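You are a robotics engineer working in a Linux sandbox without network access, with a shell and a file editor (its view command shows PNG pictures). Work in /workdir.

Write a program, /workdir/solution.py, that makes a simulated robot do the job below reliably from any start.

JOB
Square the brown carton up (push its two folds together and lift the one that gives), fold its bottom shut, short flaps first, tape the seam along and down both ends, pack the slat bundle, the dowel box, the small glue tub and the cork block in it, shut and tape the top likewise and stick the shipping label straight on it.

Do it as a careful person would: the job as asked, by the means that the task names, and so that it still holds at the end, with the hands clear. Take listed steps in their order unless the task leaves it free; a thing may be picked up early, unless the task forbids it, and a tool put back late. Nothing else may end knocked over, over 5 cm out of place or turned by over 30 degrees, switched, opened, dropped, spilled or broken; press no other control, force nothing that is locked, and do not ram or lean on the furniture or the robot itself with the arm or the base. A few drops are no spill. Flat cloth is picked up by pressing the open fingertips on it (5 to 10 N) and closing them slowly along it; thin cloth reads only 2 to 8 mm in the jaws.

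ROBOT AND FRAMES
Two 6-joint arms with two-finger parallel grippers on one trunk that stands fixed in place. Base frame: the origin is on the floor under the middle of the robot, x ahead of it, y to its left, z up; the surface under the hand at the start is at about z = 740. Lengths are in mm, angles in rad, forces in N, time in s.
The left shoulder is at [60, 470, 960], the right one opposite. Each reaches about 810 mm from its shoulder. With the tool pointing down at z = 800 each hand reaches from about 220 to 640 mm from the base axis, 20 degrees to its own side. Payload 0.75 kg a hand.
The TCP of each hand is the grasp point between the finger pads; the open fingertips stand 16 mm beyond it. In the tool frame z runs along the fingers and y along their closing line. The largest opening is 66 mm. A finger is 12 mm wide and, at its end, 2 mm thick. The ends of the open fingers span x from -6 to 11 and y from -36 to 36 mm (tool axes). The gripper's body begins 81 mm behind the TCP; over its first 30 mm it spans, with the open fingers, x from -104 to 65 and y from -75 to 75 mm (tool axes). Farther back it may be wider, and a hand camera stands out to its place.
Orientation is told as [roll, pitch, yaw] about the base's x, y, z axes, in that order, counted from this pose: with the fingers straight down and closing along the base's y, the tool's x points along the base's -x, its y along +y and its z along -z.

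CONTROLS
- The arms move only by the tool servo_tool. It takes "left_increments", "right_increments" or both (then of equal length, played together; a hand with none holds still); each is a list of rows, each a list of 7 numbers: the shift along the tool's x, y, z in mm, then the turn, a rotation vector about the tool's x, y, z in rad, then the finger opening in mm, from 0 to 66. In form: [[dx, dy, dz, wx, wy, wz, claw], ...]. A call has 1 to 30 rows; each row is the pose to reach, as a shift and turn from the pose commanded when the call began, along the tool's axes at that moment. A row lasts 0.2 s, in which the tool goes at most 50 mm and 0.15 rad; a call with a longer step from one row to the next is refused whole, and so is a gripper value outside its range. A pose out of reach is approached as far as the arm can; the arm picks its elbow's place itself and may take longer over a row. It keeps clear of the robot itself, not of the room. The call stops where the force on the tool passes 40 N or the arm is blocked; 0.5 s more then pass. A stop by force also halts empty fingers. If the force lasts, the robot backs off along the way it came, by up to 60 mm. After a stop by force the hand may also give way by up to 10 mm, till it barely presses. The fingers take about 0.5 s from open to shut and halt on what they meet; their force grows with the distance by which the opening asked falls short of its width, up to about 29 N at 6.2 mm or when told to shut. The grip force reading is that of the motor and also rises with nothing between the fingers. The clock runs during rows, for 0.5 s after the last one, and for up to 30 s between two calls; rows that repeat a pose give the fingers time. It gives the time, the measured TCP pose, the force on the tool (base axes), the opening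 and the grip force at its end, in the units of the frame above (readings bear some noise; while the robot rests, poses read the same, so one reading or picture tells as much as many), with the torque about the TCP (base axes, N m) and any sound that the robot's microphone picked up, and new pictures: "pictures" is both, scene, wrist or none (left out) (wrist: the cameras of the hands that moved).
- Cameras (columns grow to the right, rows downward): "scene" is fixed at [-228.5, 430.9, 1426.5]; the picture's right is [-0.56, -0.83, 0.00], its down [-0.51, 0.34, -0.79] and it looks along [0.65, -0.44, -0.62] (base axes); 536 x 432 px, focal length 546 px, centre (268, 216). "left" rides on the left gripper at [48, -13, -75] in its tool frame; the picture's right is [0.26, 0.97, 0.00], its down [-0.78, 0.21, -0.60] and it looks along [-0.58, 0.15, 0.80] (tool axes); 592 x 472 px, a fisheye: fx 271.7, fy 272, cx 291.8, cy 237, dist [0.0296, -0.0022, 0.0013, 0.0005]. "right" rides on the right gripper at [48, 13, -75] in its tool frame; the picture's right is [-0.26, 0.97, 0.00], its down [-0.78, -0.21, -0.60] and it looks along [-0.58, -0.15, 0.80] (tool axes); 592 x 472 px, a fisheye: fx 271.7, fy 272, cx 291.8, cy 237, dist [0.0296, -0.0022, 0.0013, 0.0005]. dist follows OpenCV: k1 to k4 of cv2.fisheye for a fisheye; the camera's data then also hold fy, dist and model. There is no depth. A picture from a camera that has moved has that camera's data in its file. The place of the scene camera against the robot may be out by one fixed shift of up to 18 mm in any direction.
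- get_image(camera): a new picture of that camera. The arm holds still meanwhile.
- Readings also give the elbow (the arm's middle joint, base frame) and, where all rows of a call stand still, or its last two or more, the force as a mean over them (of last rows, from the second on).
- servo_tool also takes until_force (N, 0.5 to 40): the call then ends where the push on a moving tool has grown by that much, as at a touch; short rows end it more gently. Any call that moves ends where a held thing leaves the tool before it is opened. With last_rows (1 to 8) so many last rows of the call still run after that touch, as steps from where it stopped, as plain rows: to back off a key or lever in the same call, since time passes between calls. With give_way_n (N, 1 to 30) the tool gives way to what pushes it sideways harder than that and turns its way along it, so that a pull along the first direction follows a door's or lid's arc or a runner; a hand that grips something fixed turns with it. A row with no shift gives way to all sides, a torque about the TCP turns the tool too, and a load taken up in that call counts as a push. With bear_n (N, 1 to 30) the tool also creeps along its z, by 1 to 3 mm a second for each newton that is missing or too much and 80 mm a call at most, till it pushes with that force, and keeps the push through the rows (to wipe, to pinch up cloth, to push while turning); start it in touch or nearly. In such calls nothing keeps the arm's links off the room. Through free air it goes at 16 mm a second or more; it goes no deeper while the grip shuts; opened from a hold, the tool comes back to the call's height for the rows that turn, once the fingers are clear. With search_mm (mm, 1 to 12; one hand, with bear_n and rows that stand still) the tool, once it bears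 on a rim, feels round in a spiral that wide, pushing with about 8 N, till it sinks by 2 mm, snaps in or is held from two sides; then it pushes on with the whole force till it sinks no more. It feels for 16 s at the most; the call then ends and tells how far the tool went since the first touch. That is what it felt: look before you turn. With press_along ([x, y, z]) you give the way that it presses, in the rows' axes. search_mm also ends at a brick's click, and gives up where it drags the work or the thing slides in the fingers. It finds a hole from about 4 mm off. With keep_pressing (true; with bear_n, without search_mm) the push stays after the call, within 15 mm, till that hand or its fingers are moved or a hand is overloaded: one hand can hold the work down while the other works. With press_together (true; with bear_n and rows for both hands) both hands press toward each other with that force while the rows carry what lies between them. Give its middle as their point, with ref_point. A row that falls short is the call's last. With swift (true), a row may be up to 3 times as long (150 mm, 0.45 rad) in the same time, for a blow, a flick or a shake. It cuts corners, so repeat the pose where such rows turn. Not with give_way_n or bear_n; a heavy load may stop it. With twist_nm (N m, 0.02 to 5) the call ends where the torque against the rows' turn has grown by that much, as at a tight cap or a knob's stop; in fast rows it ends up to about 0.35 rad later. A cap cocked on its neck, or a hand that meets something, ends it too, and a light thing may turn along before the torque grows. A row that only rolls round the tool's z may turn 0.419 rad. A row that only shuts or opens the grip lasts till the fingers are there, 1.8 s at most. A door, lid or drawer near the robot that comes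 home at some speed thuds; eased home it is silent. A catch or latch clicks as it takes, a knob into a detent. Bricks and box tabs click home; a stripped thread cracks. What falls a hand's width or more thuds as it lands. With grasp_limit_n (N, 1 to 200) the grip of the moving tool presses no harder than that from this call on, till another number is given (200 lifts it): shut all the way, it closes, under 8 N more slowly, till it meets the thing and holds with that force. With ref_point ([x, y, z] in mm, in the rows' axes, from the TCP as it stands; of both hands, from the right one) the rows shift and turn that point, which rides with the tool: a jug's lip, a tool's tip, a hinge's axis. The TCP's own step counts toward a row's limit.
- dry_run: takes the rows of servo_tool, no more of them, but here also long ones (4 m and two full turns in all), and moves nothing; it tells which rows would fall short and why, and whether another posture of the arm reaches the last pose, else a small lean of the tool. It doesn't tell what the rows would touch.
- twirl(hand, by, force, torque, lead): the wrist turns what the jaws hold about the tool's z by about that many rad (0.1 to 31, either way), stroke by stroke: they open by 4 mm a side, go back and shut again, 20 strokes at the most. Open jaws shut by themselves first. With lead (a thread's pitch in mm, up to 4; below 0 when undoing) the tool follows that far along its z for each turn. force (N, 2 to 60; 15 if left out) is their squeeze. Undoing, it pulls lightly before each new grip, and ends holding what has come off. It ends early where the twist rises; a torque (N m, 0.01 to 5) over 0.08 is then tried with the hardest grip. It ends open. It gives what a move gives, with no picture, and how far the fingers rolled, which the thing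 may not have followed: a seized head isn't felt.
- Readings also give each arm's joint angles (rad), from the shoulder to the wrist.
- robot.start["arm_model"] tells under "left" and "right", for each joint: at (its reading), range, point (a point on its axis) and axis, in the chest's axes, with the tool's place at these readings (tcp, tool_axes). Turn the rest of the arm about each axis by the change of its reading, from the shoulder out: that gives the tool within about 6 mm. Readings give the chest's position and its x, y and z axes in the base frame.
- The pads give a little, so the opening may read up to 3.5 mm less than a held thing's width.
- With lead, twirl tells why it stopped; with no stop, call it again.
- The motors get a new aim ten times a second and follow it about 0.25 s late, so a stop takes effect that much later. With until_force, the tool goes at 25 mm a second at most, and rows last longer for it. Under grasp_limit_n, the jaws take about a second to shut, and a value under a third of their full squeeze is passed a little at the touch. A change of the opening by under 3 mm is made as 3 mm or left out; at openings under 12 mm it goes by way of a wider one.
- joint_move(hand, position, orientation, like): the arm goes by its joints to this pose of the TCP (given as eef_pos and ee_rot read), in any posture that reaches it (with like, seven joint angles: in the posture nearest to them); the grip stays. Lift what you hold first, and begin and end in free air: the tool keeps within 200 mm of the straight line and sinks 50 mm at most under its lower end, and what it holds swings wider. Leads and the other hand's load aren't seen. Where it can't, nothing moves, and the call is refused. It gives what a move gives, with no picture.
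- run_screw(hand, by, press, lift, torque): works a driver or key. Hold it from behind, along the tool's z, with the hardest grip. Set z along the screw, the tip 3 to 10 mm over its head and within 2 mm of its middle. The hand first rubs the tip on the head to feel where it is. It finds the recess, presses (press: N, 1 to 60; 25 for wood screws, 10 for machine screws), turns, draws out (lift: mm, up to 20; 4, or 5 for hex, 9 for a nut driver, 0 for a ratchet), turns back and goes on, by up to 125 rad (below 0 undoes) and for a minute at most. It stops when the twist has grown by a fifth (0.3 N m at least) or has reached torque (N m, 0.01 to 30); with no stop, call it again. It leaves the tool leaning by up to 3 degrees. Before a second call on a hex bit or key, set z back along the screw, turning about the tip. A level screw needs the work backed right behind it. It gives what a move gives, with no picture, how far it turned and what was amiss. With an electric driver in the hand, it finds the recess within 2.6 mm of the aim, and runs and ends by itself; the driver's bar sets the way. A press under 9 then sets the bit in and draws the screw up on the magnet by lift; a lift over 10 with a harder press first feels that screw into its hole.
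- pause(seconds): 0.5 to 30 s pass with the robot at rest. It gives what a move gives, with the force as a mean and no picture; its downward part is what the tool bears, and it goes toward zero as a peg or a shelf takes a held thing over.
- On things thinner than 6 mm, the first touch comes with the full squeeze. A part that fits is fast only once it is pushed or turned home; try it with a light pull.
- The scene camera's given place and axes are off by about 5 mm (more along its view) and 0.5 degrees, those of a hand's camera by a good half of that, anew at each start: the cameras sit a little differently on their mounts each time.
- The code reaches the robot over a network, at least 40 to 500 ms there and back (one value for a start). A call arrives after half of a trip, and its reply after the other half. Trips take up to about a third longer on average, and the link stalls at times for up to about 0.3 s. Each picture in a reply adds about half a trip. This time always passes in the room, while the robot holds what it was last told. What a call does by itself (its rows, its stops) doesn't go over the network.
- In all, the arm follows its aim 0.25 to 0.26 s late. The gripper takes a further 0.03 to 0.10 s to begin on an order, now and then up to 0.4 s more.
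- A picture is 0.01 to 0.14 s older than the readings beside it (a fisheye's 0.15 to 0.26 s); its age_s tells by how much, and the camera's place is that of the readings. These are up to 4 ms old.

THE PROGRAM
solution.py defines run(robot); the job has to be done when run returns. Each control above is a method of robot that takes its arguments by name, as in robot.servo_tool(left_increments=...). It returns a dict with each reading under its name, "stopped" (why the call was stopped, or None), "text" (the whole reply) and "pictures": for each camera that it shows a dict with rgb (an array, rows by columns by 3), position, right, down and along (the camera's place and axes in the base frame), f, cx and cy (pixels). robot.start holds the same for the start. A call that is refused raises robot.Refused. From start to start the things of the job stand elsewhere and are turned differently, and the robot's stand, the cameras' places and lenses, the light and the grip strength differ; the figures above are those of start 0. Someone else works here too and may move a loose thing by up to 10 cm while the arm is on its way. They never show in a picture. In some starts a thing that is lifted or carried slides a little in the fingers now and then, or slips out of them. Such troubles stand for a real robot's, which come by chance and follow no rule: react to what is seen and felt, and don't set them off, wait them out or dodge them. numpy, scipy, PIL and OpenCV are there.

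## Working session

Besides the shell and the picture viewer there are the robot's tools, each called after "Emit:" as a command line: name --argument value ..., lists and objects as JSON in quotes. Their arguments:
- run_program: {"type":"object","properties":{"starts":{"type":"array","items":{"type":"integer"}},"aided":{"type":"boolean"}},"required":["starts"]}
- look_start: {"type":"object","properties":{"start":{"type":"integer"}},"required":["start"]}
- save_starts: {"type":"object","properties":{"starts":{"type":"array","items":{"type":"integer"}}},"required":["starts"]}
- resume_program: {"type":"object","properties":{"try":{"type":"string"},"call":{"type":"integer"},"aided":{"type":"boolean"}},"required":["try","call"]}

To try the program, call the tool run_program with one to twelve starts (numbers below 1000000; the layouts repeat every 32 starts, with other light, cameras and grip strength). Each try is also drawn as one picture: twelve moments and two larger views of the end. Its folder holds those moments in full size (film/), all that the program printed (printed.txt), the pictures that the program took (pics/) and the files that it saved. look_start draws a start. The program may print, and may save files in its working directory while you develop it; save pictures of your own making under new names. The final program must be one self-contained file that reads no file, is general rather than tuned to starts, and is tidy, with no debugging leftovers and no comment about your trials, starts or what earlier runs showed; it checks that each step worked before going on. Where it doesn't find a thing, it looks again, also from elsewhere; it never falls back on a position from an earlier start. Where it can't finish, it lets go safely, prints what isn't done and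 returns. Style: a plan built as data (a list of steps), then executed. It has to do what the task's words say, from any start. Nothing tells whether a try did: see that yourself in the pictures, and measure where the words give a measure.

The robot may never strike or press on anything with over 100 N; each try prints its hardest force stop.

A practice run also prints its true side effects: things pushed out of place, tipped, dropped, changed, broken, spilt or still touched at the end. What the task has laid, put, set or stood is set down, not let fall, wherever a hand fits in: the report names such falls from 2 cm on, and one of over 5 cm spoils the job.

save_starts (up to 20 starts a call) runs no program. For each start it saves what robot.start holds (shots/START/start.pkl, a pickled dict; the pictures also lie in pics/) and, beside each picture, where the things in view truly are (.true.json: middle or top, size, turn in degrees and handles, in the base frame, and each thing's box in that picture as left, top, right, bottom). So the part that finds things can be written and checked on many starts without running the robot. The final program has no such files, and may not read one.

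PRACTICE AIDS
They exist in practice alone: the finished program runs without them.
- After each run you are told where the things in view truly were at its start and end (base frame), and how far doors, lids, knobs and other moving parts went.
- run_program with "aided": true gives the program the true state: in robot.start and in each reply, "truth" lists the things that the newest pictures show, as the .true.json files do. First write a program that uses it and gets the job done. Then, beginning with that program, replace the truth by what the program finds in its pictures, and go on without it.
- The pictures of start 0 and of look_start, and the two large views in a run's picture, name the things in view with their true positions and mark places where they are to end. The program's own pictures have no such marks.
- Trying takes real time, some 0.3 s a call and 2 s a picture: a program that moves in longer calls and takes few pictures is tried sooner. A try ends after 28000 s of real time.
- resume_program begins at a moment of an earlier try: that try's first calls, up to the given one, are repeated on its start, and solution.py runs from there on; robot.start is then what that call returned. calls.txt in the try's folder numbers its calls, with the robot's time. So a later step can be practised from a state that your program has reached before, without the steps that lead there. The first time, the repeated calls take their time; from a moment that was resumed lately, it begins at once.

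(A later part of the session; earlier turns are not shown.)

```bash
cd /workdir && cat src/i_steps.py
```

```text
# ---------------------------------------------------------------- steps

WORK_PLACE = planar(392, -65, -33)
PACK_PLACE = planar(388, 28, -26)
SURVEY = [(0.77, -0.03, 1.59, -0.14, 0.86, 0.88), (1.37, -0.2, 2.03, -1.02, 1.28, -1.73),
          (-0.17, 0.7, 0.85, 0.93, 1.87, -1.22), (-0.09, 0.35, 1.66, 1.17, 1.0, -1.04),
          (-0.44, -0.2, 2.4, 1.33, 1.08, -1.23), (-0.15, 0.55, 1.68, 1.53, 1.42, 1.19),
          (0.7, 0.15, 1.98, 1.29, -0.57, 2.6), (0.45, 0.1, 2.22, -1.01, -0.53, 2.23),
          (0.6, 0.45, 1.1, 0, 1.4, 0.6), (0.85, 0.3, 1.3, 0, 1.6, 0.85), (0, 0.45, 1.1, 0, 1.45, 0),
          (0, 0.1, 1.55, 0, 1.55, 0)]

# For each item: its place along the carton and toward its front, the height of what lies below, the grip's offset.
SLOTS = dict(slat=(-42, 0, 0, 36), dowel=(42, 26, 0, 10), tub=(-42, 36, 30, 0), cork=(42, 26, 34, 10))


def survey(job):
    """Looks around from many postures, which shows both how the arms truly stand and where the things are."""
    robot, views = job.robot, []
    for arm in robot.arms:
        robot.jump(arm, HOME)
    for roll in (0, 0.6, -0.6):
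        for posture in (*SURVEY, HOME):
            robot.swing({arm: [arm.limited(posture + roll * np.eye(6)[5], 0.25)] for arm in robot.arms}, hold=3)
            views += [job.look(arm) for arm in robot.arms]
        views.append(job.look())
        if calibrate(robot, views) > 150 and job.find_all(views):
            return
        views.clear()
    raise Failure("not all things are to be seen")


def reach(job, options, cartons=(), without=None, enough=20.0, least=-2.0):
    """Chooses a path for each arm and takes the hands to their first waypoints; gives the numbers of the paths."""
    robot = job.robot
    idle = [arm for arm in robot.arms if arm not in options]
    scenes = [job.scene(carton, without) for carton in cartons or [job.carton]]
    margin, picks = choose(options, scenes, *idle, enough=enough)
    print("  pick", round(margin, 1), *[f"{a.name[0]}{v[0]}" for a, v in (picks or {}).items()])  #dev
    if margin < float(os.environ.get('EX', -2)): explain(options, scenes, *idle)  #dev
    require(margin > least, "the hands cannot get there")
    for arm, (number, postures) in picks.items():
        opening = options[arm][number][0][1]
        if opening < arm.opening:
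            robot.go(arm, opening)
        travel(robot, arm, postures[0], job.scene())
        if opening > arm.opening:
            robot.go(arm, opening)
    robot.settle(*picks, within=3)
    return {arm: number for arm, (number, _) in picks.items()}


def enter(job, arm, paths, **how):
    """Takes one hand to the start of the best of these paths, and gives that path."""
    return paths[reach(job, {arm: paths}, **how)[arm]]


def approach(job, ways, **how):
    """Takes the hands to the carton, looks at it again and gives their paths for where it is now.

    For a carton, ways gives the paths that are open to each arm and the states that it goes through.
    """
    for _ in range(4):
        planned = job.carton
        numbers = reach(job, *ways(planned), **how)
        if near(job.observe().T, planned.T):
            options = ways(job.carton)[0]
            return {arm: options[arm][number] for arm, number in numbers.items()}
    raise Failure("the carton does not stay in its place")


def margin_of(job, options, cartons=(None,), without=None, enough=20.0):
    return choose(options, [job.scene(carton, without) for carton in cartons], enough=enough)[0]


def near(A, B, distance=14, angle=5):
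    return max(gap(A, B) / vec(distance, angle)) < 1


def park(job, *arms):
    for arm in arms or job.robot.arms:
        if abs(arm.q - HOME).max() > 0.1:
            travel(job.robot, arm, HOME, job.scene())


def part(paths, first, last=None):
    return {arm: path[first:last] for arm, path in paths.items()}


def withdraw(robot, arm, distance=60, way=None):
    """Ends a push and draws the hand back, or the given way, as far as the arm easily can."""
    way = -arm.aim[:3, 2] if way is None else way
    poses = (shift(d * way) @ arm.aim for d in np.linspace(distance, 8, 8))
    with contextlib.suppress(Refusal):
        robot.go(arm, 0 * Z, next((T for T in poses if continued(arm, arm.q, T) is not None), arm.aim), step=15, hold=1)


def watch(job, arm, target, distance=330, side=None):
    """Points the hand's camera at the target from this side, or else from the shoulder's, if the arm can."""
    paths = watch_paths(arm, target, distance, arm.shoulder - target if side is None else side)
    if arm not in job.held and choose({arm: paths}, [job.scene()], job.robot.other(arm))[0] > 10:
        enter(job, arm, paths)
        job.robot.go(arm, arm.aim)


def sides_of(T):
    return [upright(T, T[2, 3]) @ turn(Z, angle) for angle in (0, 180)]


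def room_for(job, name, T):
    return Solids([job.carton.hull(), *job.boxes(name)]).distance(balls_of(name, T))


def tip_back(job, arm, name):
    """Pushes an item that has fallen on its side over, toward where there is more room."""
    side = max(sides_of(job.things[name]), key=lambda T: room_for(job, name, T @ shift(45 * Y)))
    edge = side @ shift(0, -SIZES[name][2] / 2, SIZES[name][1] / 2)
    paths = poke_paths(edge, ((-25, 45, 0), (-25, -10, 0), (40, -10, 0), (25, 45, 0)))
    job.robot.go(arm, *enter(job, arm, paths, without=name, enough=10), step=8, hold=2)
    job.things[name] = upright(side @ shift(45 * Y), TABLE + LOOKS[name][0])


def locate(job, arm, name):
    """Where a thing lies now, flat on the table; if it is not seen at once, the hand goes to look for it."""
    for n, aside in enumerate([0 * X, 0 * X, *(rot(Z, angle) @ (120 * X) for angle in (0, 120, 240))]):
        if n:
            watch(job, arm, job.things[name][:3, 3] + aside)
        if job.spot(name, job.glance(arm), anywhere=n > 1):
            if job.things[name][2, 2] > 0.5:
                return job.things[name]
            tip_back(job, arm, name)
    raise Failure(f"the {name} is not seen lying on the table")


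def off_edge(job, way):
    """The shift along this way that keeps the work clear of the table's edge."""
    return shift(np.clip(job.edge - 285, 0, 36) * way)


def at_work(job, height=HEIGHT / 2 + FLAP):
    return off_edge(job, X - 0.6 * Y) @ shift(0, 0, TABLE + height) @ WORK_PLACE


def at_packing(job):
    T = off_edge(job, (X + Y) / 2) @ shift(0, 0, TABLE + HEIGHT / 2 + 2) @ PACK_PLACE
    return Carton(T, 90, [0] * 4 + [90] * 4)


def work_room(job):
    """Balls that fill the room on the table in which the carton is going to stand."""
    balls = box_balls(vec(LENGTH + 14, WIDTH + 14, 40))
    return np.concatenate([placed(upright(T, TABLE + 20), balls) for T in (at_work(job), at_packing(job).T)])


def free_spot(job, name, taken, middle, yaws, rating):
    """A pose for the thing on the table, away from all else and from the taken balls, that is rated well."""
    T, balls = job.things[name], balls_of(name, np.eye(4))
    solids, spots = Solids([job.carton.hull(), *job.boxes(name)]), []
    for x, y, _ in ground_grid(middle, (160, 240), 25).reshape(-1, 3):
        if x > max(335, job.edge + 40) and cv2.pointPolygonTest(job.ground, (x, y), True) > 25:
            for spot in (planar(x, y, yaw, T[2, 3]) for yaw in yaws):
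                room = min(solids.distance(placed(spot, balls)), Solids(boxes_of(name, spot)).distance(taken), 45)
                spots.append((room - norm(vec(x, y) - middle) / 12, room, spot))
    rated = ((min(room - 15, rating(spot)), spot) for _, room, spot in sorted(spots, key=lambda s: -s[0])[:50])
    margin, spot = max(rated, key=lambda r: r[0], default=(-np.inf, None))
    print('  spot', name, round(margin, 1), spot is not None and (spot[:2, 3].round(), round(heading(spot[:, 0]))))  #dev
    require(margin > -10, f"there is no free spot for the {name}")
    return spot


def grasp_margin(job, name, T, lean, askew):
    return margin_of(job, {job.robot.left: grasp_paths(name, T, lean, askew)}, without=name, enough=8) - askew / 4


def move_item(job, name, taken):
    """Puts an item where it is out of the way and can be taken the way it is packed."""
    arm = job.robot.left
    T = locate(job, arm, name)
    lean, askew = max(itertools.product(LEANS, (0, 13, 19, 26)), key=lambda style: grasp_margin(job, name, T, *style))
    print('  style', lean, askew)  #dev
    spot = free_spot(job, name, taken, (470, 380), range(0, 180, 45),
                     lambda T: min(grasp_margin(job, name, T, lean, 0), packing_margin(job, name, T, 0)))
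    pick(job, arm, name, lambda T: grasp_paths(name, T, lean, askew), top_hold(name, lean))
    set_down(job, arm, grasp_paths(name, shift(0, 0, 2) @ spot, lean, 0))
    locate(job, arm, name)


def drag_in(job, name):
    """Drags an item by its top toward the left shoulder if it is too far away to be gripped; tells whether it tried."""
    arm, T = job.robot.left, job.things[name]
    if max(grasp_margin(job, name, T, lean, 13) for lean in LEANS) > -2:
        return False
    side = max(sides_of(T), key=lambda T: (arm.shoulder - T[:3, 3]) @ T[:3, 1])
    free = itertools.takewhile(lambda way: room_for(job, name, side @ shift(way * Y)) > 20, range(20, 101, 20))
    way = max(free, default=0)
    stops = (0, 40, 0), (0, 8, 0), (0, 0, 0), (0, 0, 7), (way, 0, 7), (way, 0, 0), (way, 40, 0)
    paths = poke_paths(side @ shift(0, -12, SIZES[name][2] / 2), stops)
    print('  drag', name, way, round(margin_of(job, {arm: paths}, without=name), 1))  #dev
    if not way or margin_of(job, {arm: paths}, without=name) < 0:
        return False
    path = enter(job, arm, paths, without=name, enough=10)
    if job.spot(name, job.glance(arm)) and near(job.things[name], T):
        job.robot.go(arm, path[1], step=8, hold=2)
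        job.robot.settle(arm)
        job.robot.go(arm, *path[2:], step=6, hold=2)
        job.things[name] = side @ shift(way * Y)
    return True


def bring_near(job, name):
    """Sees to it that an item lies where it can be taken the way it is packed."""
    for _ in range(3):
        if packing_margin(job, name, locate(job, job.robot.left, name), 13) > 2:
            break
        if not drag_in(job, name):
            move_item(job, name, work_room(job))


def packing_margin(job, name, T, askew):
    paths = grasp_paths(name, T, PACK_LEAN, askew, SLOTS[name][3])
    return margin_of(job, {job.robot.left: paths}, [at_packing(job)], name, enough=8)


def in_the_way(job, name, balls, margin):
    return name in job.things and Solids(boxes_of(name, job.things[name])).distance(balls) < margin


def keep_room(job):
    """Looks whether an item has come to lie where the carton is going to stand, and moves it away."""
    views = job.glance(*job.robot.arms)
    for name in SIZES:
        if job.spot(name, views) and in_the_way(job, name, work_room(job), 2):
            move_item(job, name, work_room(job))


def make_room(job):
    """Moves what lies where the carton is going to stand, or where the hands must get at its folds."""
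    right = job.robot.right
    if job.carton.corner > 7:
        return
    grounds = [swivelled(ground_of(job.carton), share) for share in (0, 0.5, 1)]
    hands = [hand_balls(*on_fold(T, 2, (0, 0), 10)[:2]) for T in grounds for on_fold in (on_low_fold, on_high_fold)]
    sweeps = [placed(T @ shift(0, -67, 10), box_balls(vec(241, 370, 24))) for T in grounds if not near(T, grounds[0])]
    taken = np.concatenate([work_room(job) + (0, 0, 0, 12), *hands, *sweeps])
    leaning = hand_balls(*on_low_fold(grounds[-1], 90, (0, 0), up=-10)[:2])

    def gun_margin(T):
        return min(margin_of(job, {right: gun_paths(T)}, [carton], "gun", 10)
                   for carton in (job.carton, Carton(at_work(job), 90)))

    for name in SIZES:
        if in_the_way(job, name, taken, 8):
            move_item(job, name, np.r_[taken, leaning])
    if in_the_way(job, "gun", taken, 8) or gun_margin(job.things["gun"]) < 5:
        before_label = placed(job.things["feeder"], np.array([(0, -130, 0, 40)]))
        spot = free_spot(job, "gun", np.r_[taken, before_label], (540, -350), range(-45, 46, 15), gun_margin)
        take_gun(job)
        set_down(job, right, gun_paths(spot))
        locate(job, right, "gun")
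    park(job)


def squeeze(job, force):
    inward = ground_of(job.carton)[:3, 1]
    job.robot.move(dict(zip(job.robot.arms, ([-force * inward - 7 * Z], [force * inward]))), hold=4)


def clamp(job, paths, height):
    """Pushes the folds together, the right fingertip at this height over the table; tells whether they are held."""
    robot, inward = job.robot, ground_of(job.carton)[:3, 1]
    (left, low), (right, high) = ((arm, paths[arm][1][0]) for arm in robot.arms)
    robot.move({left: [shift(0, 0, 14) @ low], right: [shift(0, 0, 5) @ high]}, step=12, hold=2)
    robot.settle(left, right)
    robot.move({left: [(low, -7 * Z)], right: [(shift(0, 0, -10) @ high, -4 * Z)]}, step=4, hold=4)
    print('  touch', round(left.now[2, 3] - low[2, 3], 1), round(right.now[2, 3] - high[2, 3] + 9.2, 1))  #dev
    require(left.now[2, 3] < low[2, 3] + 5 and right.now[2, 3] < high[2, 3] - 2, "a hand does not reach the table")
    level = right.now[2, 3] + height
    start = shift(0, 0, level - high[2, 3]) @ high
    robot.go(right, (start, 0 * Z), shift(16 * inward) @ start, step=5, hold=2)
    for _ in range(3):
        if abs(level - right.now[2, 3]) > 0.4:
            robot.go(right, shift((level - right.now[2, 3]) * Z + inward) @ right.aim, hold=1)
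    squeeze(job, 9)
    print('  contact', round(right.now[2, 3] - level, 1), round((right.now - high - left.now + low)[:3, 3] @ inward, 1))  #dev
    return abs(right.now[2, 3] - level - 0.5) < 2.2 and (right.now - high - left.now + low)[:3, 3] @ inward < 27


def swivel(job):
    """Moves the flat carton between both hands if it cannot be pushed open where it lies."""
    robot = job.robot

    def ways(carton):
        grounds = [swivelled(ground_of(carton), share) for share in (0, 0, 0.33, 0.67, 1, 1)]
        return dict(zip(robot.arms, swivel_paths(grounds[1:-1]))), [lying(ground, 2) for ground in grounds]

    for _ in range(3):
        if job.carton.corner > 7 or near(swivelled(ground_of(job.carton)), ground_of(job.carton)):
            return
        paths = approach(job, ways)
        ground = ground_of(job.carton) @ shift(8 * Y)
        turns = [swivelled(ground, share) @ inv(ground) for share in np.linspace(0, clamp(job, paths, 6), 5)]
        robot.move({arm: [(T @ arm.aim, T[:3, :3] @ arm.push) for T in turns] for arm in robot.arms}, step=8, hold=3)
        robot.move({arm: [0 * Z, *(turns[-1] @ T for T, _, _ in paths[arm][1::-1])] for arm in robot.arms}, step=10)
        job.observe(lying(turns[-1] @ ground, 2), lying(ground, 2))


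def break_open(job, paths):
    """Pushes the folds together and lifts the right one, which gives only if it is pushed between its two boards."""
    robot, right, ground = job.robot, job.robot.right, ground_of(job.carton) @ shift(8 * Y)
    if clamp(job, paths, 8):
< truncated lines 312-516 >
...ht.push - push * (1, 1, 0) for _, _, push in paths[left]]
    robot.move(paths, step=7, hold=2)
    withdraw(robot, right)
    outcomes = (job.carton.folded(90, *angles) for angles in ((90, 90), (90, 50), (50, 90), (50, 50), (13, 50)))
    require(job.observe(*outcomes, flaps=(3, 0, 3, 0)).shut, "the long flaps do not stay down")


def descend(job, arm, name, path):
    """Goes down a path to a thing; tells whether that has stayed in its place and nothing was in the way."""
    T = job.things[name]
    for waypoint in path[1:]:
        job.robot.go(arm, waypoint, step=12, hold=2)
        if arm.now[2, 3] > arm.aim[2, 3] + 12:
            return False
        job.robot.settle(arm)
        if waypoint is not path[-1] and job.spot(name, job.glance(arm)) and gap(job.things[name], T)[0] > 12:
            return False
    return True


def pick(job, arm, name, ways, hold):
    """Takes a thing up; ways gives the paths down to it, and hold is the tool's pose in the thing's axes."""
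    robot = job.robot
    for _ in range(7):
        if arm in job.held:
            return
        T = locate(job, arm, name)
        path = enter(job, arm, ways(T), without=name, enough=10)
        if not job.spot(name, job.glance(arm)) or not near(job.things[name], T):
            continue
        path = [(job.things[name] @ inv(T) @ tool, opening) for tool, opening in path]
        if descend(job, arm, name, path):
            job.homes.setdefault(name, job.things[name])
            robot.go(arm, 0.0, hold=6, grasp_limit_n=SQUEEZES[name])
            print('  grip', name, arm.width, arm.squeeze, (arm.now - arm.aim)[:3, 3].round(1))  #dev
            job.take(arm, name, inv(hold), path)
            with contextlib.suppress(Slip):
                if abs(arm.width - GRIP_WIDTHS[name]) < 7:
                    robot.go(arm, path[1][0], path[0][0], step=10, hold=1)
                    continue
            job.let_go(arm, path[0][1])
        robot.go(arm, path[0])
    raise Failure(f"the {name} does not stay in the hand")


def set_down(job, arm, paths, opening=None):
    """Lowers what the hand holds along one of these paths, lets go of it and returns the way it came."""
    robot = job.robot
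    path = enter(job, arm, [[(T, 0.0) for T, _ in path] for path in paths], enough=10, least=-8)
    slid = path[-1][0][:3, :3] @ (job.first_grips[arm] @ inv(job.see_grip(arm)))[:3, 3]
    poses = [shift(slid) @ T for T, _ in path]
    try:
        robot.go(arm, *poses[:-1], step=15, hold=2)
        robot.settle(arm)
        robot.go(arm, poses[-1], step=6, hold=2)
    except Slip:
        poses = [T for T in poses if T[2, 3] > arm.now[2, 3]] + [arm.now]
    print('  down', I(slid), '|', I((arm.now - arm.aim)[:3, 3]))  #dev
    job.let_go(arm, opening or paths[0][0][1])
    robot.go(arm, *poses[-2::-1], step=15, hold=1, grasp_limit_n=200)


def put_back(job):
    """Sets what the hands hold down where they took it."""
    for arm, (name, _) in list(job.held.items()):
        set_down(job, arm, [job.ways_back[arm]])
        if name in job.things:
            locate(job, arm, name)


def take_gun(job):
    pick(job, job.robot.right, "gun", gun_paths, GUN_HOLD)


def pin(job):
    """The left hand pins the shut carton to the table, out of the gun's way."""
    left = job.robot.left
    job.robot.go(left, *approach(job, lambda carton: ({left: pin_paths(carton)}, ()))[left], step=8, hold=1)


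def roller_path(job, *places):
    """The waypoints for these places of the roller; they undo as much of the gun's droop as the arm's reach allows."""
    right = job.robot.right
    for undone in (0.85, 0.6, 0.3, 0.0):
        path = [roller_at(job.carton, job.held[right][1], undone, *place) for place in places]
        if all(any(ease(right, q) > 3 for q in right.postures(T)) for T, _, _ in path):
            break
    return path


def guide_roller(job, *places):
    """Takes the gun's roller through these places; gives what is heard meanwhile."""
    robot, right = job.robot, job.robot.right
    robot.heard = ""
    robot.go(right, *roller_path(job, *places), step=5, hold=3)
    if not right.push.any():
        robot.settle(right, within=3)
    'DRY' in globals() or print('  s', I(places[-1]), '|', I((right.now - right.aim)[:3, 3] @ job.carton.T[:3, :3]), right.width, robot.heard.replace('heard: ', ' '))  #dev
    return robot.heard


def lay_tape(job, start, end, push, places):
    """Presses tape on from one place of the roller to another, harder each time until it is heard to unroll."""
    start, end, push = vec(*start), vec(*end), vec(*push)
    off, heard = np.r_[-12 * unit(push), 0], ""
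    for force in (push, 1.25 * push, 1.5 * push):
        guide_roller(job, start + off)
        job.observe()
        job.see_grip(job.robot.right)
        guide_roller(job, start + off)
        heard += guide_roller(job, start, (*start, *force), (*end, *force))
        guide_roller(job, end, end + off)
        if heard.count("rip") >= job.bare[places].sum():
            break
    if heard.count("rip") - heard.count("snap") >= job.bare[places].sum():
        job.bare[places] = False
    return "rip" in heard


def tape_seam(job):
    """Tapes up the far wall, along the seam and down the near wall, and tips the gun onto its blade."""
    robot, bare = job.robot, job.bare.copy()
    left, right = robot.arms
    if not bare.any():
        return
    take_gun(job)
    if not left.push.any():
        pin(job)
    enter(job, right, [roller_path(job, (145, -8, -9), (130, 72, 0), (35, 59, 10))])
    lay_tape(job, (126, -8, -9), (126, 40, -9), (-10, 0), np.s_[:2])
    guide_roller(job, (134, 72, 0))
    unrolled = lay_tape(job, (94, 59, 8), (28, 59, 10), (0, -14), np.s_[2:5])
    require(unrolled or not bare[2:5].all(), "the tape does not take on the flaps")
    withdraw(robot, left)
    pin(job)
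    lay_tape(job, (28, 59, 10), (-106, 59, 12), (0, -14), np.s_[5:9])
    guide_roller(job, (-134, 68, 45))
    lay_tape(job, (-126, 42, 67), (-126, 0, 67), (8, 0), np.s_[9:])
    guide_roller(job, (-126, 2, 67), (-126, 2, 67, 8))
    cut = any("snap" in guide_roller(job, (-126, 2, tilt, force)) for tilt, force in ((46, 8), (40, 10), (34, 13)))
    robot.go(right, *roller_path(job, (-150, 0, 40), (-145, 85, 36), (60, 120, 10)), step=12)
    withdraw(robot, left)
    require(cut or not bare.all(), "the tape is not cut")


def look_at_tape(job):
    """Looks at the seam from both ends and notes where it is still bare; on the shaded walls hearing counts too."""
    job.bare[2:9] = True
    for aside in (0, 0.6, -0.6):
        for arm, x in zip(job.robot.arms, (-1, 1)):
            watch(job, arm, apply(job.carton.T, (x * LENGTH / 2, 0, 30)), 260, job.carton.T[:3, :3] @ (x, aside, 0))
        carton = job.observe()
        contrast = tape_contrast(job.views, carton)
        print('  tape', I(contrast))  #dev
        job.bare &= contrast < TAPE_TRACK[:, 2]
        if not job.bare.any():
            break


def check_tape(job):
    look_at_tape(job)
    require(not job.bare.any(), "the tape does not cover the whole seam")


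def turn_over(job):
    """Squeezes the carton between both hands, rolls it over and sets it on its bottom at the packing place."""
    robot = job.robot
    left, right = robot.arms
    if job.carton.flaps[4] > 45:
        return
    air, goal = planar(420, 0, -24, TABLE + 220), shift(0, 0, 1) @ at_packing(job).T @ turn(Y, 180)

    def ways(carton, sense):
        rolls = [air @ turn(Y, sense * angle, -30 * Z) for angle in range(0, 181, 30)]
        lifted = blend(shift(0, 0, 40) @ carton.T, air, 0.2)
        poses = [carton.T, carton.T, lifted, *rolls, shift(0, 0, 50) @ goal, goal, goal]
        cartons = [carton.changed(T=T) for T in poses]
        styles = itertools.product(((0.08, 0.04), (0.12, 0), (0.09, 0.1)), (90, 105, 120, 75, -90))
        return {left: [squeeze_path(cartons, 1, 0.0, (0.7, aside)) for aside in (0, 0.3, -0.3)],
                right: [squeeze_path(cartons, -1, 32.0, slant, -sense * roll) for slant, roll in styles]}, cartons

    sense = max((1, -1), key=lambda sense: margin_of(job, *ways(job.carton, sense)))
    paths = approach(job, lambda carton: ways(carton, sense), enough=12)
    job.mishaps = [job.carton.changed(T=goal).turned_over().turned_round(), job.carton]
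    robot.move({arm: [path[0], path[1][0], *np.linspace(0 * Z, path[1][2], 8)] for arm, path in paths.items()},
               step=6, hold=2)
    robot.move(part(paths, 2, -1), step=10, hold=2)
    robot.move({arm: [*np.linspace(arm.push, 0 * Z, 8), path[-1]] for arm, path in paths.items()}, step=8, hold=1)
    for arm in robot.arms:
        withdraw(robot, arm, way=unit(0.7 * Z - arm.aim[:3, 2]))
    require(job.observe(*job.mishaps).flaps[4] > 45, "the carton has not turned over")
    job.mishaps = []


def seen_inside(job, name):
    """Whether the item is seen in the carton, below its rim, at once or from another side."""
    (height, parts), carton = LOOKS[name], job.carton
    for arm in (None, *job.robot.arms):
        if arm:
            watch(job, arm, carton.T[:3, 3] + 60 * Z, 260)
        views, guesses = job.glance(*job.robot.arms), [job.things[name]]
        for below in (5, 37):
            guesses += search(views, (height + below, parts), carton.T, np.arange(-82.5, 91, 7.5), carton.boxes())
        fits = [fit_thing(views, name, T, STOWED, carton.boxes()) for T in guesses]
        print('  in', name, *[f'{share:.2f}' + '*' * (not carton.holds(T, 36)) for _, share, T in fits])  #dev
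        if any(share > 0.42 and carton.holds(T, 36) for _, share, T in fits):
            return True
    return False


def pack(job, name):
    left, offset = job.robot.left, SLOTS[name][3]
    park(job, job.robot.right)
    if left in job.held or not job.carton.holds(job.things[name], 120):
        if left not in job.held:
            bring_near(job, name)
        pick(job, left, name, lambda T: grasp_paths(name, T, PACK_LEAN, 13, offset), top_hold(name, PACK_LEAN, offset))
        path = approach(job, lambda carton: ({left: [stow_path(carton, name, *SLOTS[name])]}, ()), least=-8)[left]
        set_down(job, left, [path], min(left.width + 14, 66.0))
        peek(job, name)  #dev
    outside = not seen_inside(job, name) and job.spot(name, job.glance(*job.robot.arms), anywhere=True)
    require(not outside, f"the {name} is not in the carton")
    del job.things[name]


def label_places(carton):
    return [carton.T @ planar(0, -34, yaw, HEIGHT / 2 + 2) for yaw in (90, -90)]


def take_label(job):
    robot, right = job.robot, job.robot.right
    holds = [hold for hold in label_holds()
             if any(margin_of(job, {right: label_paths(T, [hold])}) > 6 for T in label_places(job.carton))]
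    for _ in range(6):
        if right in job.held:
            park(job, right)
            dark, seen = colour_misses(job.glance(right), boxes_of("label", job.things["feeder"]), ["white"], ())
            print('  feeder', dark, seen)  #dev
            if dark[0] >= 0.5 * seen[0]:
                return
            job.let_go(right, 26.0)
        T = locate(job, right, "feeder")
        number = reach(job, {right: label_paths(T, holds)}, without="feeder", enough=10)[right]
        job.spot("feeder", job.glance(right))
        if near(job.things["feeder"], T):
            path = label_paths(job.things["feeder"], holds)[number]
            for waypoint in path[:2]:
                robot.go(right, waypoint, step=10, hold=2)
                robot.settle(right)
            robot.go(right, 0.0, hold=5)
            job.take(right, "label", inv(holds[number]), path[:0:-1])
            robot.go(right, path[2], step=6, hold=2)
    raise Failure("the label does not come off the feeder")


def see_label(job, T):
    """The pose of the label, if it is seen lying level near T."""
    views = job.glance(*job.robot.arms, balls=arm_balls)
    guesses = [T, *search(views, (T[2, 3] - TABLE, LOOKS["label"][1]), T, np.arange(-84, 91, 6), job.boxes())]
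    _, share, seen = best(fit_thing(views, "label", guess, STOWED) for guess in guesses if gap(guess, T)[0] < 110)
    print('  label', round(share, 2), I((inv(T) @ seen)[:3, 3]), I(np.degrees(rotvec(inv(T) @ seen))))  #dev
    return upright(seen, T[2, 3]) if share > 0.42 else None


def tack_label(job):
    """Lines the label up just above its place and lays it on; the left hand tacks it down before the right lets go."""
    robot = job.robot
    left, right = robot.arms

    def ways(carton):
        return {right: [[(T, 0.0) for T, _ in path[::-1]] for place in label_places(carton)
                        for path in label_paths(shift(0, 0, 6) @ place, [inv(job.held[right][1])])]}, ()

    watch(job, left, job.carton.T[:3, 3], 380)
    for last in (False, False, True):
        _, (down, _), (out, _) = approach(job, ways)[right]
        robot.go(right, shift(0, 0, 25) @ down, step=10, hold=2)
        robot.settle(right)
        meant = right.aim @ job.held[right][1]
        seen = see_label(job, meant)
        if last or seen is None or near(seen, meant, 6, 2):
            break
        job.hold(right, "label", inv(right.aim) @ seen)
    robot.go(right, down, step=5, hold=2)
    right.cargo = right.cargo[:0]
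    tack = enter(job, left, press_paths(shift(0, 0, -31) @ meant, [(0, 25)]))
    robot.go(left, *tack[:4], step=6, hold=2)
    job.let_go(right, (shift(0, 0, 6) @ down, 12.0))
    robot.go(right, shift(0, 0, 7) @ out, step=6)
    withdraw(robot, right, 40)
    robot.go(left, *tack[4:], step=6)


def press_label(job):
    robot, spots = job.robot, list(itertools.product((-18, 18), range(-44, 45, 22)))
    left, right = robot.arms
    watch(job, right, job.carton.T[:3, 3], 430)
    robot.move(approach(job, lambda carton: ({left: press_paths(label_places(carton)[1], spots)}, ())), step=8)
    withdraw(robot, left)
    peek(job, 'label')  #dev
    place = label_places(job.observe())[1]
    seen = see_label(job, place)
    require(seen is not None and near(seen, place, 25, 8), "the label is not straight on the carton")


def return_gun(job):
    """Puts the gun where it lay at first, having pushed the carton away from there."""
    robot, right, home = job.robot, job.robot.right, job.homes["gun"]
    put_back(job)
    if near(locate(job, right, "gun"), home, 25, 20):
        return
    goal = at_work(job, job.carton.T[2, 3] - TABLE) @ shift(0, 140, 0)

    def ways(carton):
        cartons = [carton.changed(T=blend(carton.T, goal, t)) for t in (0, 0, 0, 1)]
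        return {right: shove_paths(cartons)}, cartons

    needed = np.r_[balls_of("gun", home), hand_balls(home @ GUN_HOLD, 44)]
    if Solids([job.carton.hull()]).distance(needed) < 25 and not near(job.carton.T, goal, 50, 90):
        robot.move(approach(job, ways), step=10)
        withdraw(robot, right)
        job.observe(job.carton.changed(T=goal))
    take_gun(job)
    set_down(job, right, gun_paths(home))
    require(near(locate(job, right, "gun"), home, 25, 20), "the gun is not in its place")
```

```bash
cd /workdir && sed -n 310,518p src/i_steps.py
```

```text
    robot, right, ground = job.robot, job.robot.right, ground_of(job.carton) @ shift(8 * Y)
    if clamp(job, paths, 8):
        robot.go(right, shift(0, 0, 24) @ right.aim, step=4, hold=1)
        for force in (18, 23):
            squeeze(job, force - 3)
            squeeze(job, force)
            if job.observe(lying(ground, 12), lying(ground @ turn(X, -4, LENGTH / 2 * Y), 2), corner=3).corner > 7:
                return True
        squeeze(job, 9)
        robot.go(right, shift(0, 0, -22) @ right.aim, step=4)
    robot.move({arm: [0 * Z, paths[arm][1], paths[arm][0]] for arm in robot.arms}, step=10)
    return False


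def square_up(job):
    """Opens the lying carton well past square, since its creases spring back. Meanwhile it slides to the right."""
    robot = job.robot
    left, right = robot.arms
    if job.carton.corner > 75:
        return
    flat = job.carton.corner < 7
    angles = [a for a in (20, 32, 45, 55, 63, 73, 83, 92, 105, 117, 129, 140) if a > job.carton.corner + 5]

    def ways(carton, slide):
        ground = ground_of(carton)
        stages = [(ground, 2 if flat else carton.corner)]
        stages += [(ground @ shift(0, 8 - np.interp(a, (max(angles[0], 63), 92), (0, slide)), 0), a) for a in angles]
        cartons = [lying(*stage) for stage in (stages[0], *stages)]
        cartons += [lying(stages[-1][0], angle) for angle in (120, 104, 104, 95, 88, 84)]
        return dict(zip(robot.arms, squaring_paths(stages))), cartons

    slide = max((130, 170, 90, 210, 50, 0),
                key=lambda slide: margin_of(job, *ways(job.carton, slide)) - abs(slide - 130 * flat) / 20)
    print('  slide', slide)  #dev
    for _ in range(5):
        paths = approach(job, lambda carton: ways(carton, slide))
        end = ground_of(ways(job.carton, slide)[1][-1])
        if not flat:
            robot.move(part(paths, 0, 2), step=10, hold=2)
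            robot.settle(left, right)
        if not flat or break_open(job, paths):
            break
        job.observe(lying(ground_of(job.carton), 2))
    else:
        raise Failure("the fold does not give")
    job.mishaps = [*(lying(end, corner) for corner in (84, 2, 20, 40, 62)), lying(ground_of(job.carton), 2)]
    last = len(paths[left]) - 3
    robot.move(part(paths, 2, last), step=7, hold=2)
    robot.move({left: [0 * Z], right: [-16 * Z + 2 * end[:3, 1]]}, hold=2)
    rel(job, '95', left, right)  #dev
    robot.go(left, *paths[left][last:], step=15)
    robot.go(right, *paths[right][last:-6], step=8, hold=6)
    robot.go(right, *paths[right][-6:], step=7, hold=2)
    require(job.observe(*job.mishaps, corner=7).corner > 75, "the carton springs back")


def stand_up(job):
    """Stands the lying carton on its top flaps at the work place."""
    if job.carton.T[2, 2] < 0.5:
        stages = ((0.15, 70), (0.4, 100), (0.7, 90), (1, 45), (1, 2))
        carry(job, [shift(0, 0, height) @ blend(job.carton.T, at_work(job), t) for t, height in stages], bend=14)


def carry(job, poses, bend=0):
    """Pinches a long flap with the hand that is better placed and takes the carton through these poses."""
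    robot = job.robot

    def ways(carton, arm):
        cartons = [carton.changed(T=T) for T in (carton.T, carton.T, *poses, poses[-1])]
        return {arm: pinch_paths(cartons[1:-1], bend)}, cartons

    arm = max(robot.arms, key=lambda arm: margin_of(job, *ways(job.carton, arm)))
    park(job, robot.other(arm))
    path = approach(job, lambda carton: ways(carton, arm))[arm]
    job.mishaps = [job.carton, job.carton.changed(T=poses[-1])]
    robot.go(arm, path[0], path[1][0], step=15, hold=2)
    robot.go(arm, 0.0, hold=4)
    arm.load = (0.05, 0 * Z)
    robot.go(arm, *path[2:-2], step=14, hold=2)
    grip = inv(job.observe(job.carton.changed(T=poses[-2]), spread=ALOFT).T) @ arm.aim
    robot.go(arm, poses[-2] @ grip, step=10)
    robot.go(arm, poses[-1] @ grip, step=8, hold=2)
    arm.load = (0.0, 0 * Z)
    robot.go(arm, path[-1][1], hold=3)
    withdraw(robot, arm, 70)
    job.observe(job.carton.changed(T=poses[-1]))
    job.mishaps = []


def slide_to_work(job):
    goal = at_work(job, job.carton.T[2, 3] - TABLE)
    if not near(job.carton.T, goal) and not job.carton.trapped:
        carry(job, [blend(job.carton.T, goal, t) for t in (0.5, 1)])
        require(near(job.carton.T, goal, 25, 8), "the carton is not at the work place")


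def spread_long_flaps(job):
    """Bends both long flaps outward, against each other, if one leans so far in that it bars an upright short flap."""
    robot = job.robot
    for last in (-20, -28, -36):
        if job.carton.flaps[[0, 2]].max() < 3 or job.carton.flaps[[1, 3]].min() > 20:
            return

        def ways(carton):
            angles = [np.linspace(carton.flaps[i], last, 5) for i in (0, 2)]
            states = [carton.folded(carton.flaps[1], *both, carton.flaps[3]) for both in zip(*angles)]
            states = states[:1] * 2 + states
            options = {arm: spread_paths(carton, i, own) for arm, i, own in zip(robot.arms, (0, 2), angles)}
            return options, states + states[::-1]

        paths = approach(job, ways)
        robot.move(part(paths, 0, 7), step=7)
        robot.call("pause", seconds=10)
        robot.move(part(paths, 7), step=7)
        job.observe(job.carton.folded(job.carton.flaps[1], 0, 0, job.carton.flaps[3]), flaps=(6, 0, 6, 0))


def fold_short_flaps(job):
    """Creases both short flaps; the right hand stays on the far one."""
    robot, angles = job.robot, np.linspace(0, 93, 9)
    left, right = robot.arms
    if job.carton.trapped:
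        return
    job.bare[:] = True

    def ways(carton):
        carton = carton.changed(corner=90)
        return ({left: short_flap_paths(carton, 3, angles), right: short_flap_paths(carton, 1, angles)},
                [carton.folded(angle) for angle in (0, 0, *angles)])

    paths = approach(job, ways)
    robot.move(paths, step=7)
    robot.call("pause", seconds=15)
    robot.go(left, *paths[left][-2:-5:-1], (paths[left][-5][0], 0 * Z), backed(paths[left][-5], 40), step=10, hold=1)
    carton = job.carton.changed(corner=np.clip(job.carton.corner, 87, 93))
    flaps = job.observe(carton.folded(94, *carton.flaps[[0, 2]], 55), flaps=(3, 25, 3, 25)).flaps
    require(flaps[1] > 75 and flaps[3] > 30, "the short flaps are not folded")


def lever(job, i):
    """Tips a long flap over the short ones with the left hand; gives a function that takes the hand away again."""
    robot, left = job.robot, job.robot.left

    def ways(carton):
        angles = [0] * 7 + [35] * 4 + [20] * 2 + [8] * 4
        return {left: lever_paths(carton, i)}, [carton.folded(90, *(angle, -5)[::1 - i]) for angle in angles]

    path, hinge = approach(job, ways)[left], job.carton.hinge(i)
    robot.go(left, *path[:-6], step=6, hold=2)

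    def leave():
        moved = job.carton.hinge(i) @ inv(hinge)
        robot.go(left, *((moved @ T, *rest) for T, *rest in path[-6:]), step=7)

    return leave


def tuck_front_flap(job):
    """Bends the front flap a little over the far short flap, if the carton's skew lets that rise into its way."""
    if job.carton.corner > 89 and job.carton.flaps[2] < 12 and not job.carton.trapped:
        leave = lever(job, 2)
        job.robot.call("pause", seconds=15)
        job.observe(job.carton.folded(96, job.carton.flaps[0], 38))
        leave()
        job.observe(job.carton.folded(96, job.carton.flaps[0], 13, 68), flaps=(3, 3, 8, 10))


def fold_front_flap(job):
    """Folds the front flap and holds it down; meanwhile the tipped back flap keeps the short flaps from rising."""
    robot = job.robot
    left, right = robot.arms
    if job.carton.shut:
        return
    leave = None if job.carton.trapped else lever(job, 0)
    if leave:
        withdraw(robot, right, 40)
        outcomes = (job.carton.folded(far, back, job.carton.flaps[2], 92) for far, back in ((88, 33), (55, 5)))
        require(job.observe(*outcomes, flaps=(4, 3, 3, 0)).flaps[0] > 18, "the back flap does not tip over")
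    angles = np.linspace(job.carton.flaps[2], 90, 10)

    def ways(carton):
        return {right: front_flap_paths(carton, angles)}, [carton.folded(90, 35, a) for a in (*angles[[0, 0]], *angles)]

    path = approach(job, ways)[right]
    robot.move({right: path, left: [left.push - bool(leave) * push * (1, 1, 0) for _, _, push in path]}, step=7)
    robot.go(right, -22 * Z)
    outcomes = (job.carton.folded(90, job.carton.flaps[0], angle) for angle in (90, angles[0]))
    require(job.observe(*outcomes, flaps=(3, 0, 3, 0)).flaps[2] > 75, "the front flap does not go down")
    if leave:
        leave()
        job.carton = job.carton.folded(90, 13, 90)


def fold_back_flap(job):
    """Folds the back flap; then the left hand holds both long flaps down."""
    robot, angles = job.robot, np.linspace(max(job.carton.flaps[0] - 13, 0), 90, 10)
    left, right = robot.arms
    if job.carton.shut:
        look_at_tape(job)
        return

    def ways(carton):
        return ({left: back_flap_paths(carton.folded(90, angles[0]), angles)},
                [carton.folded(90, a, 90) for a in (*angles[[0, 0]], *angles, 90, 90)])

    paths = approach(job, ways)
    paths[right] = [right.push - push * (1, 1, 0) for _, _, push in paths[left]]
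    robot.move(paths, step=7, hold=2)
    withdraw(robot, right)
```

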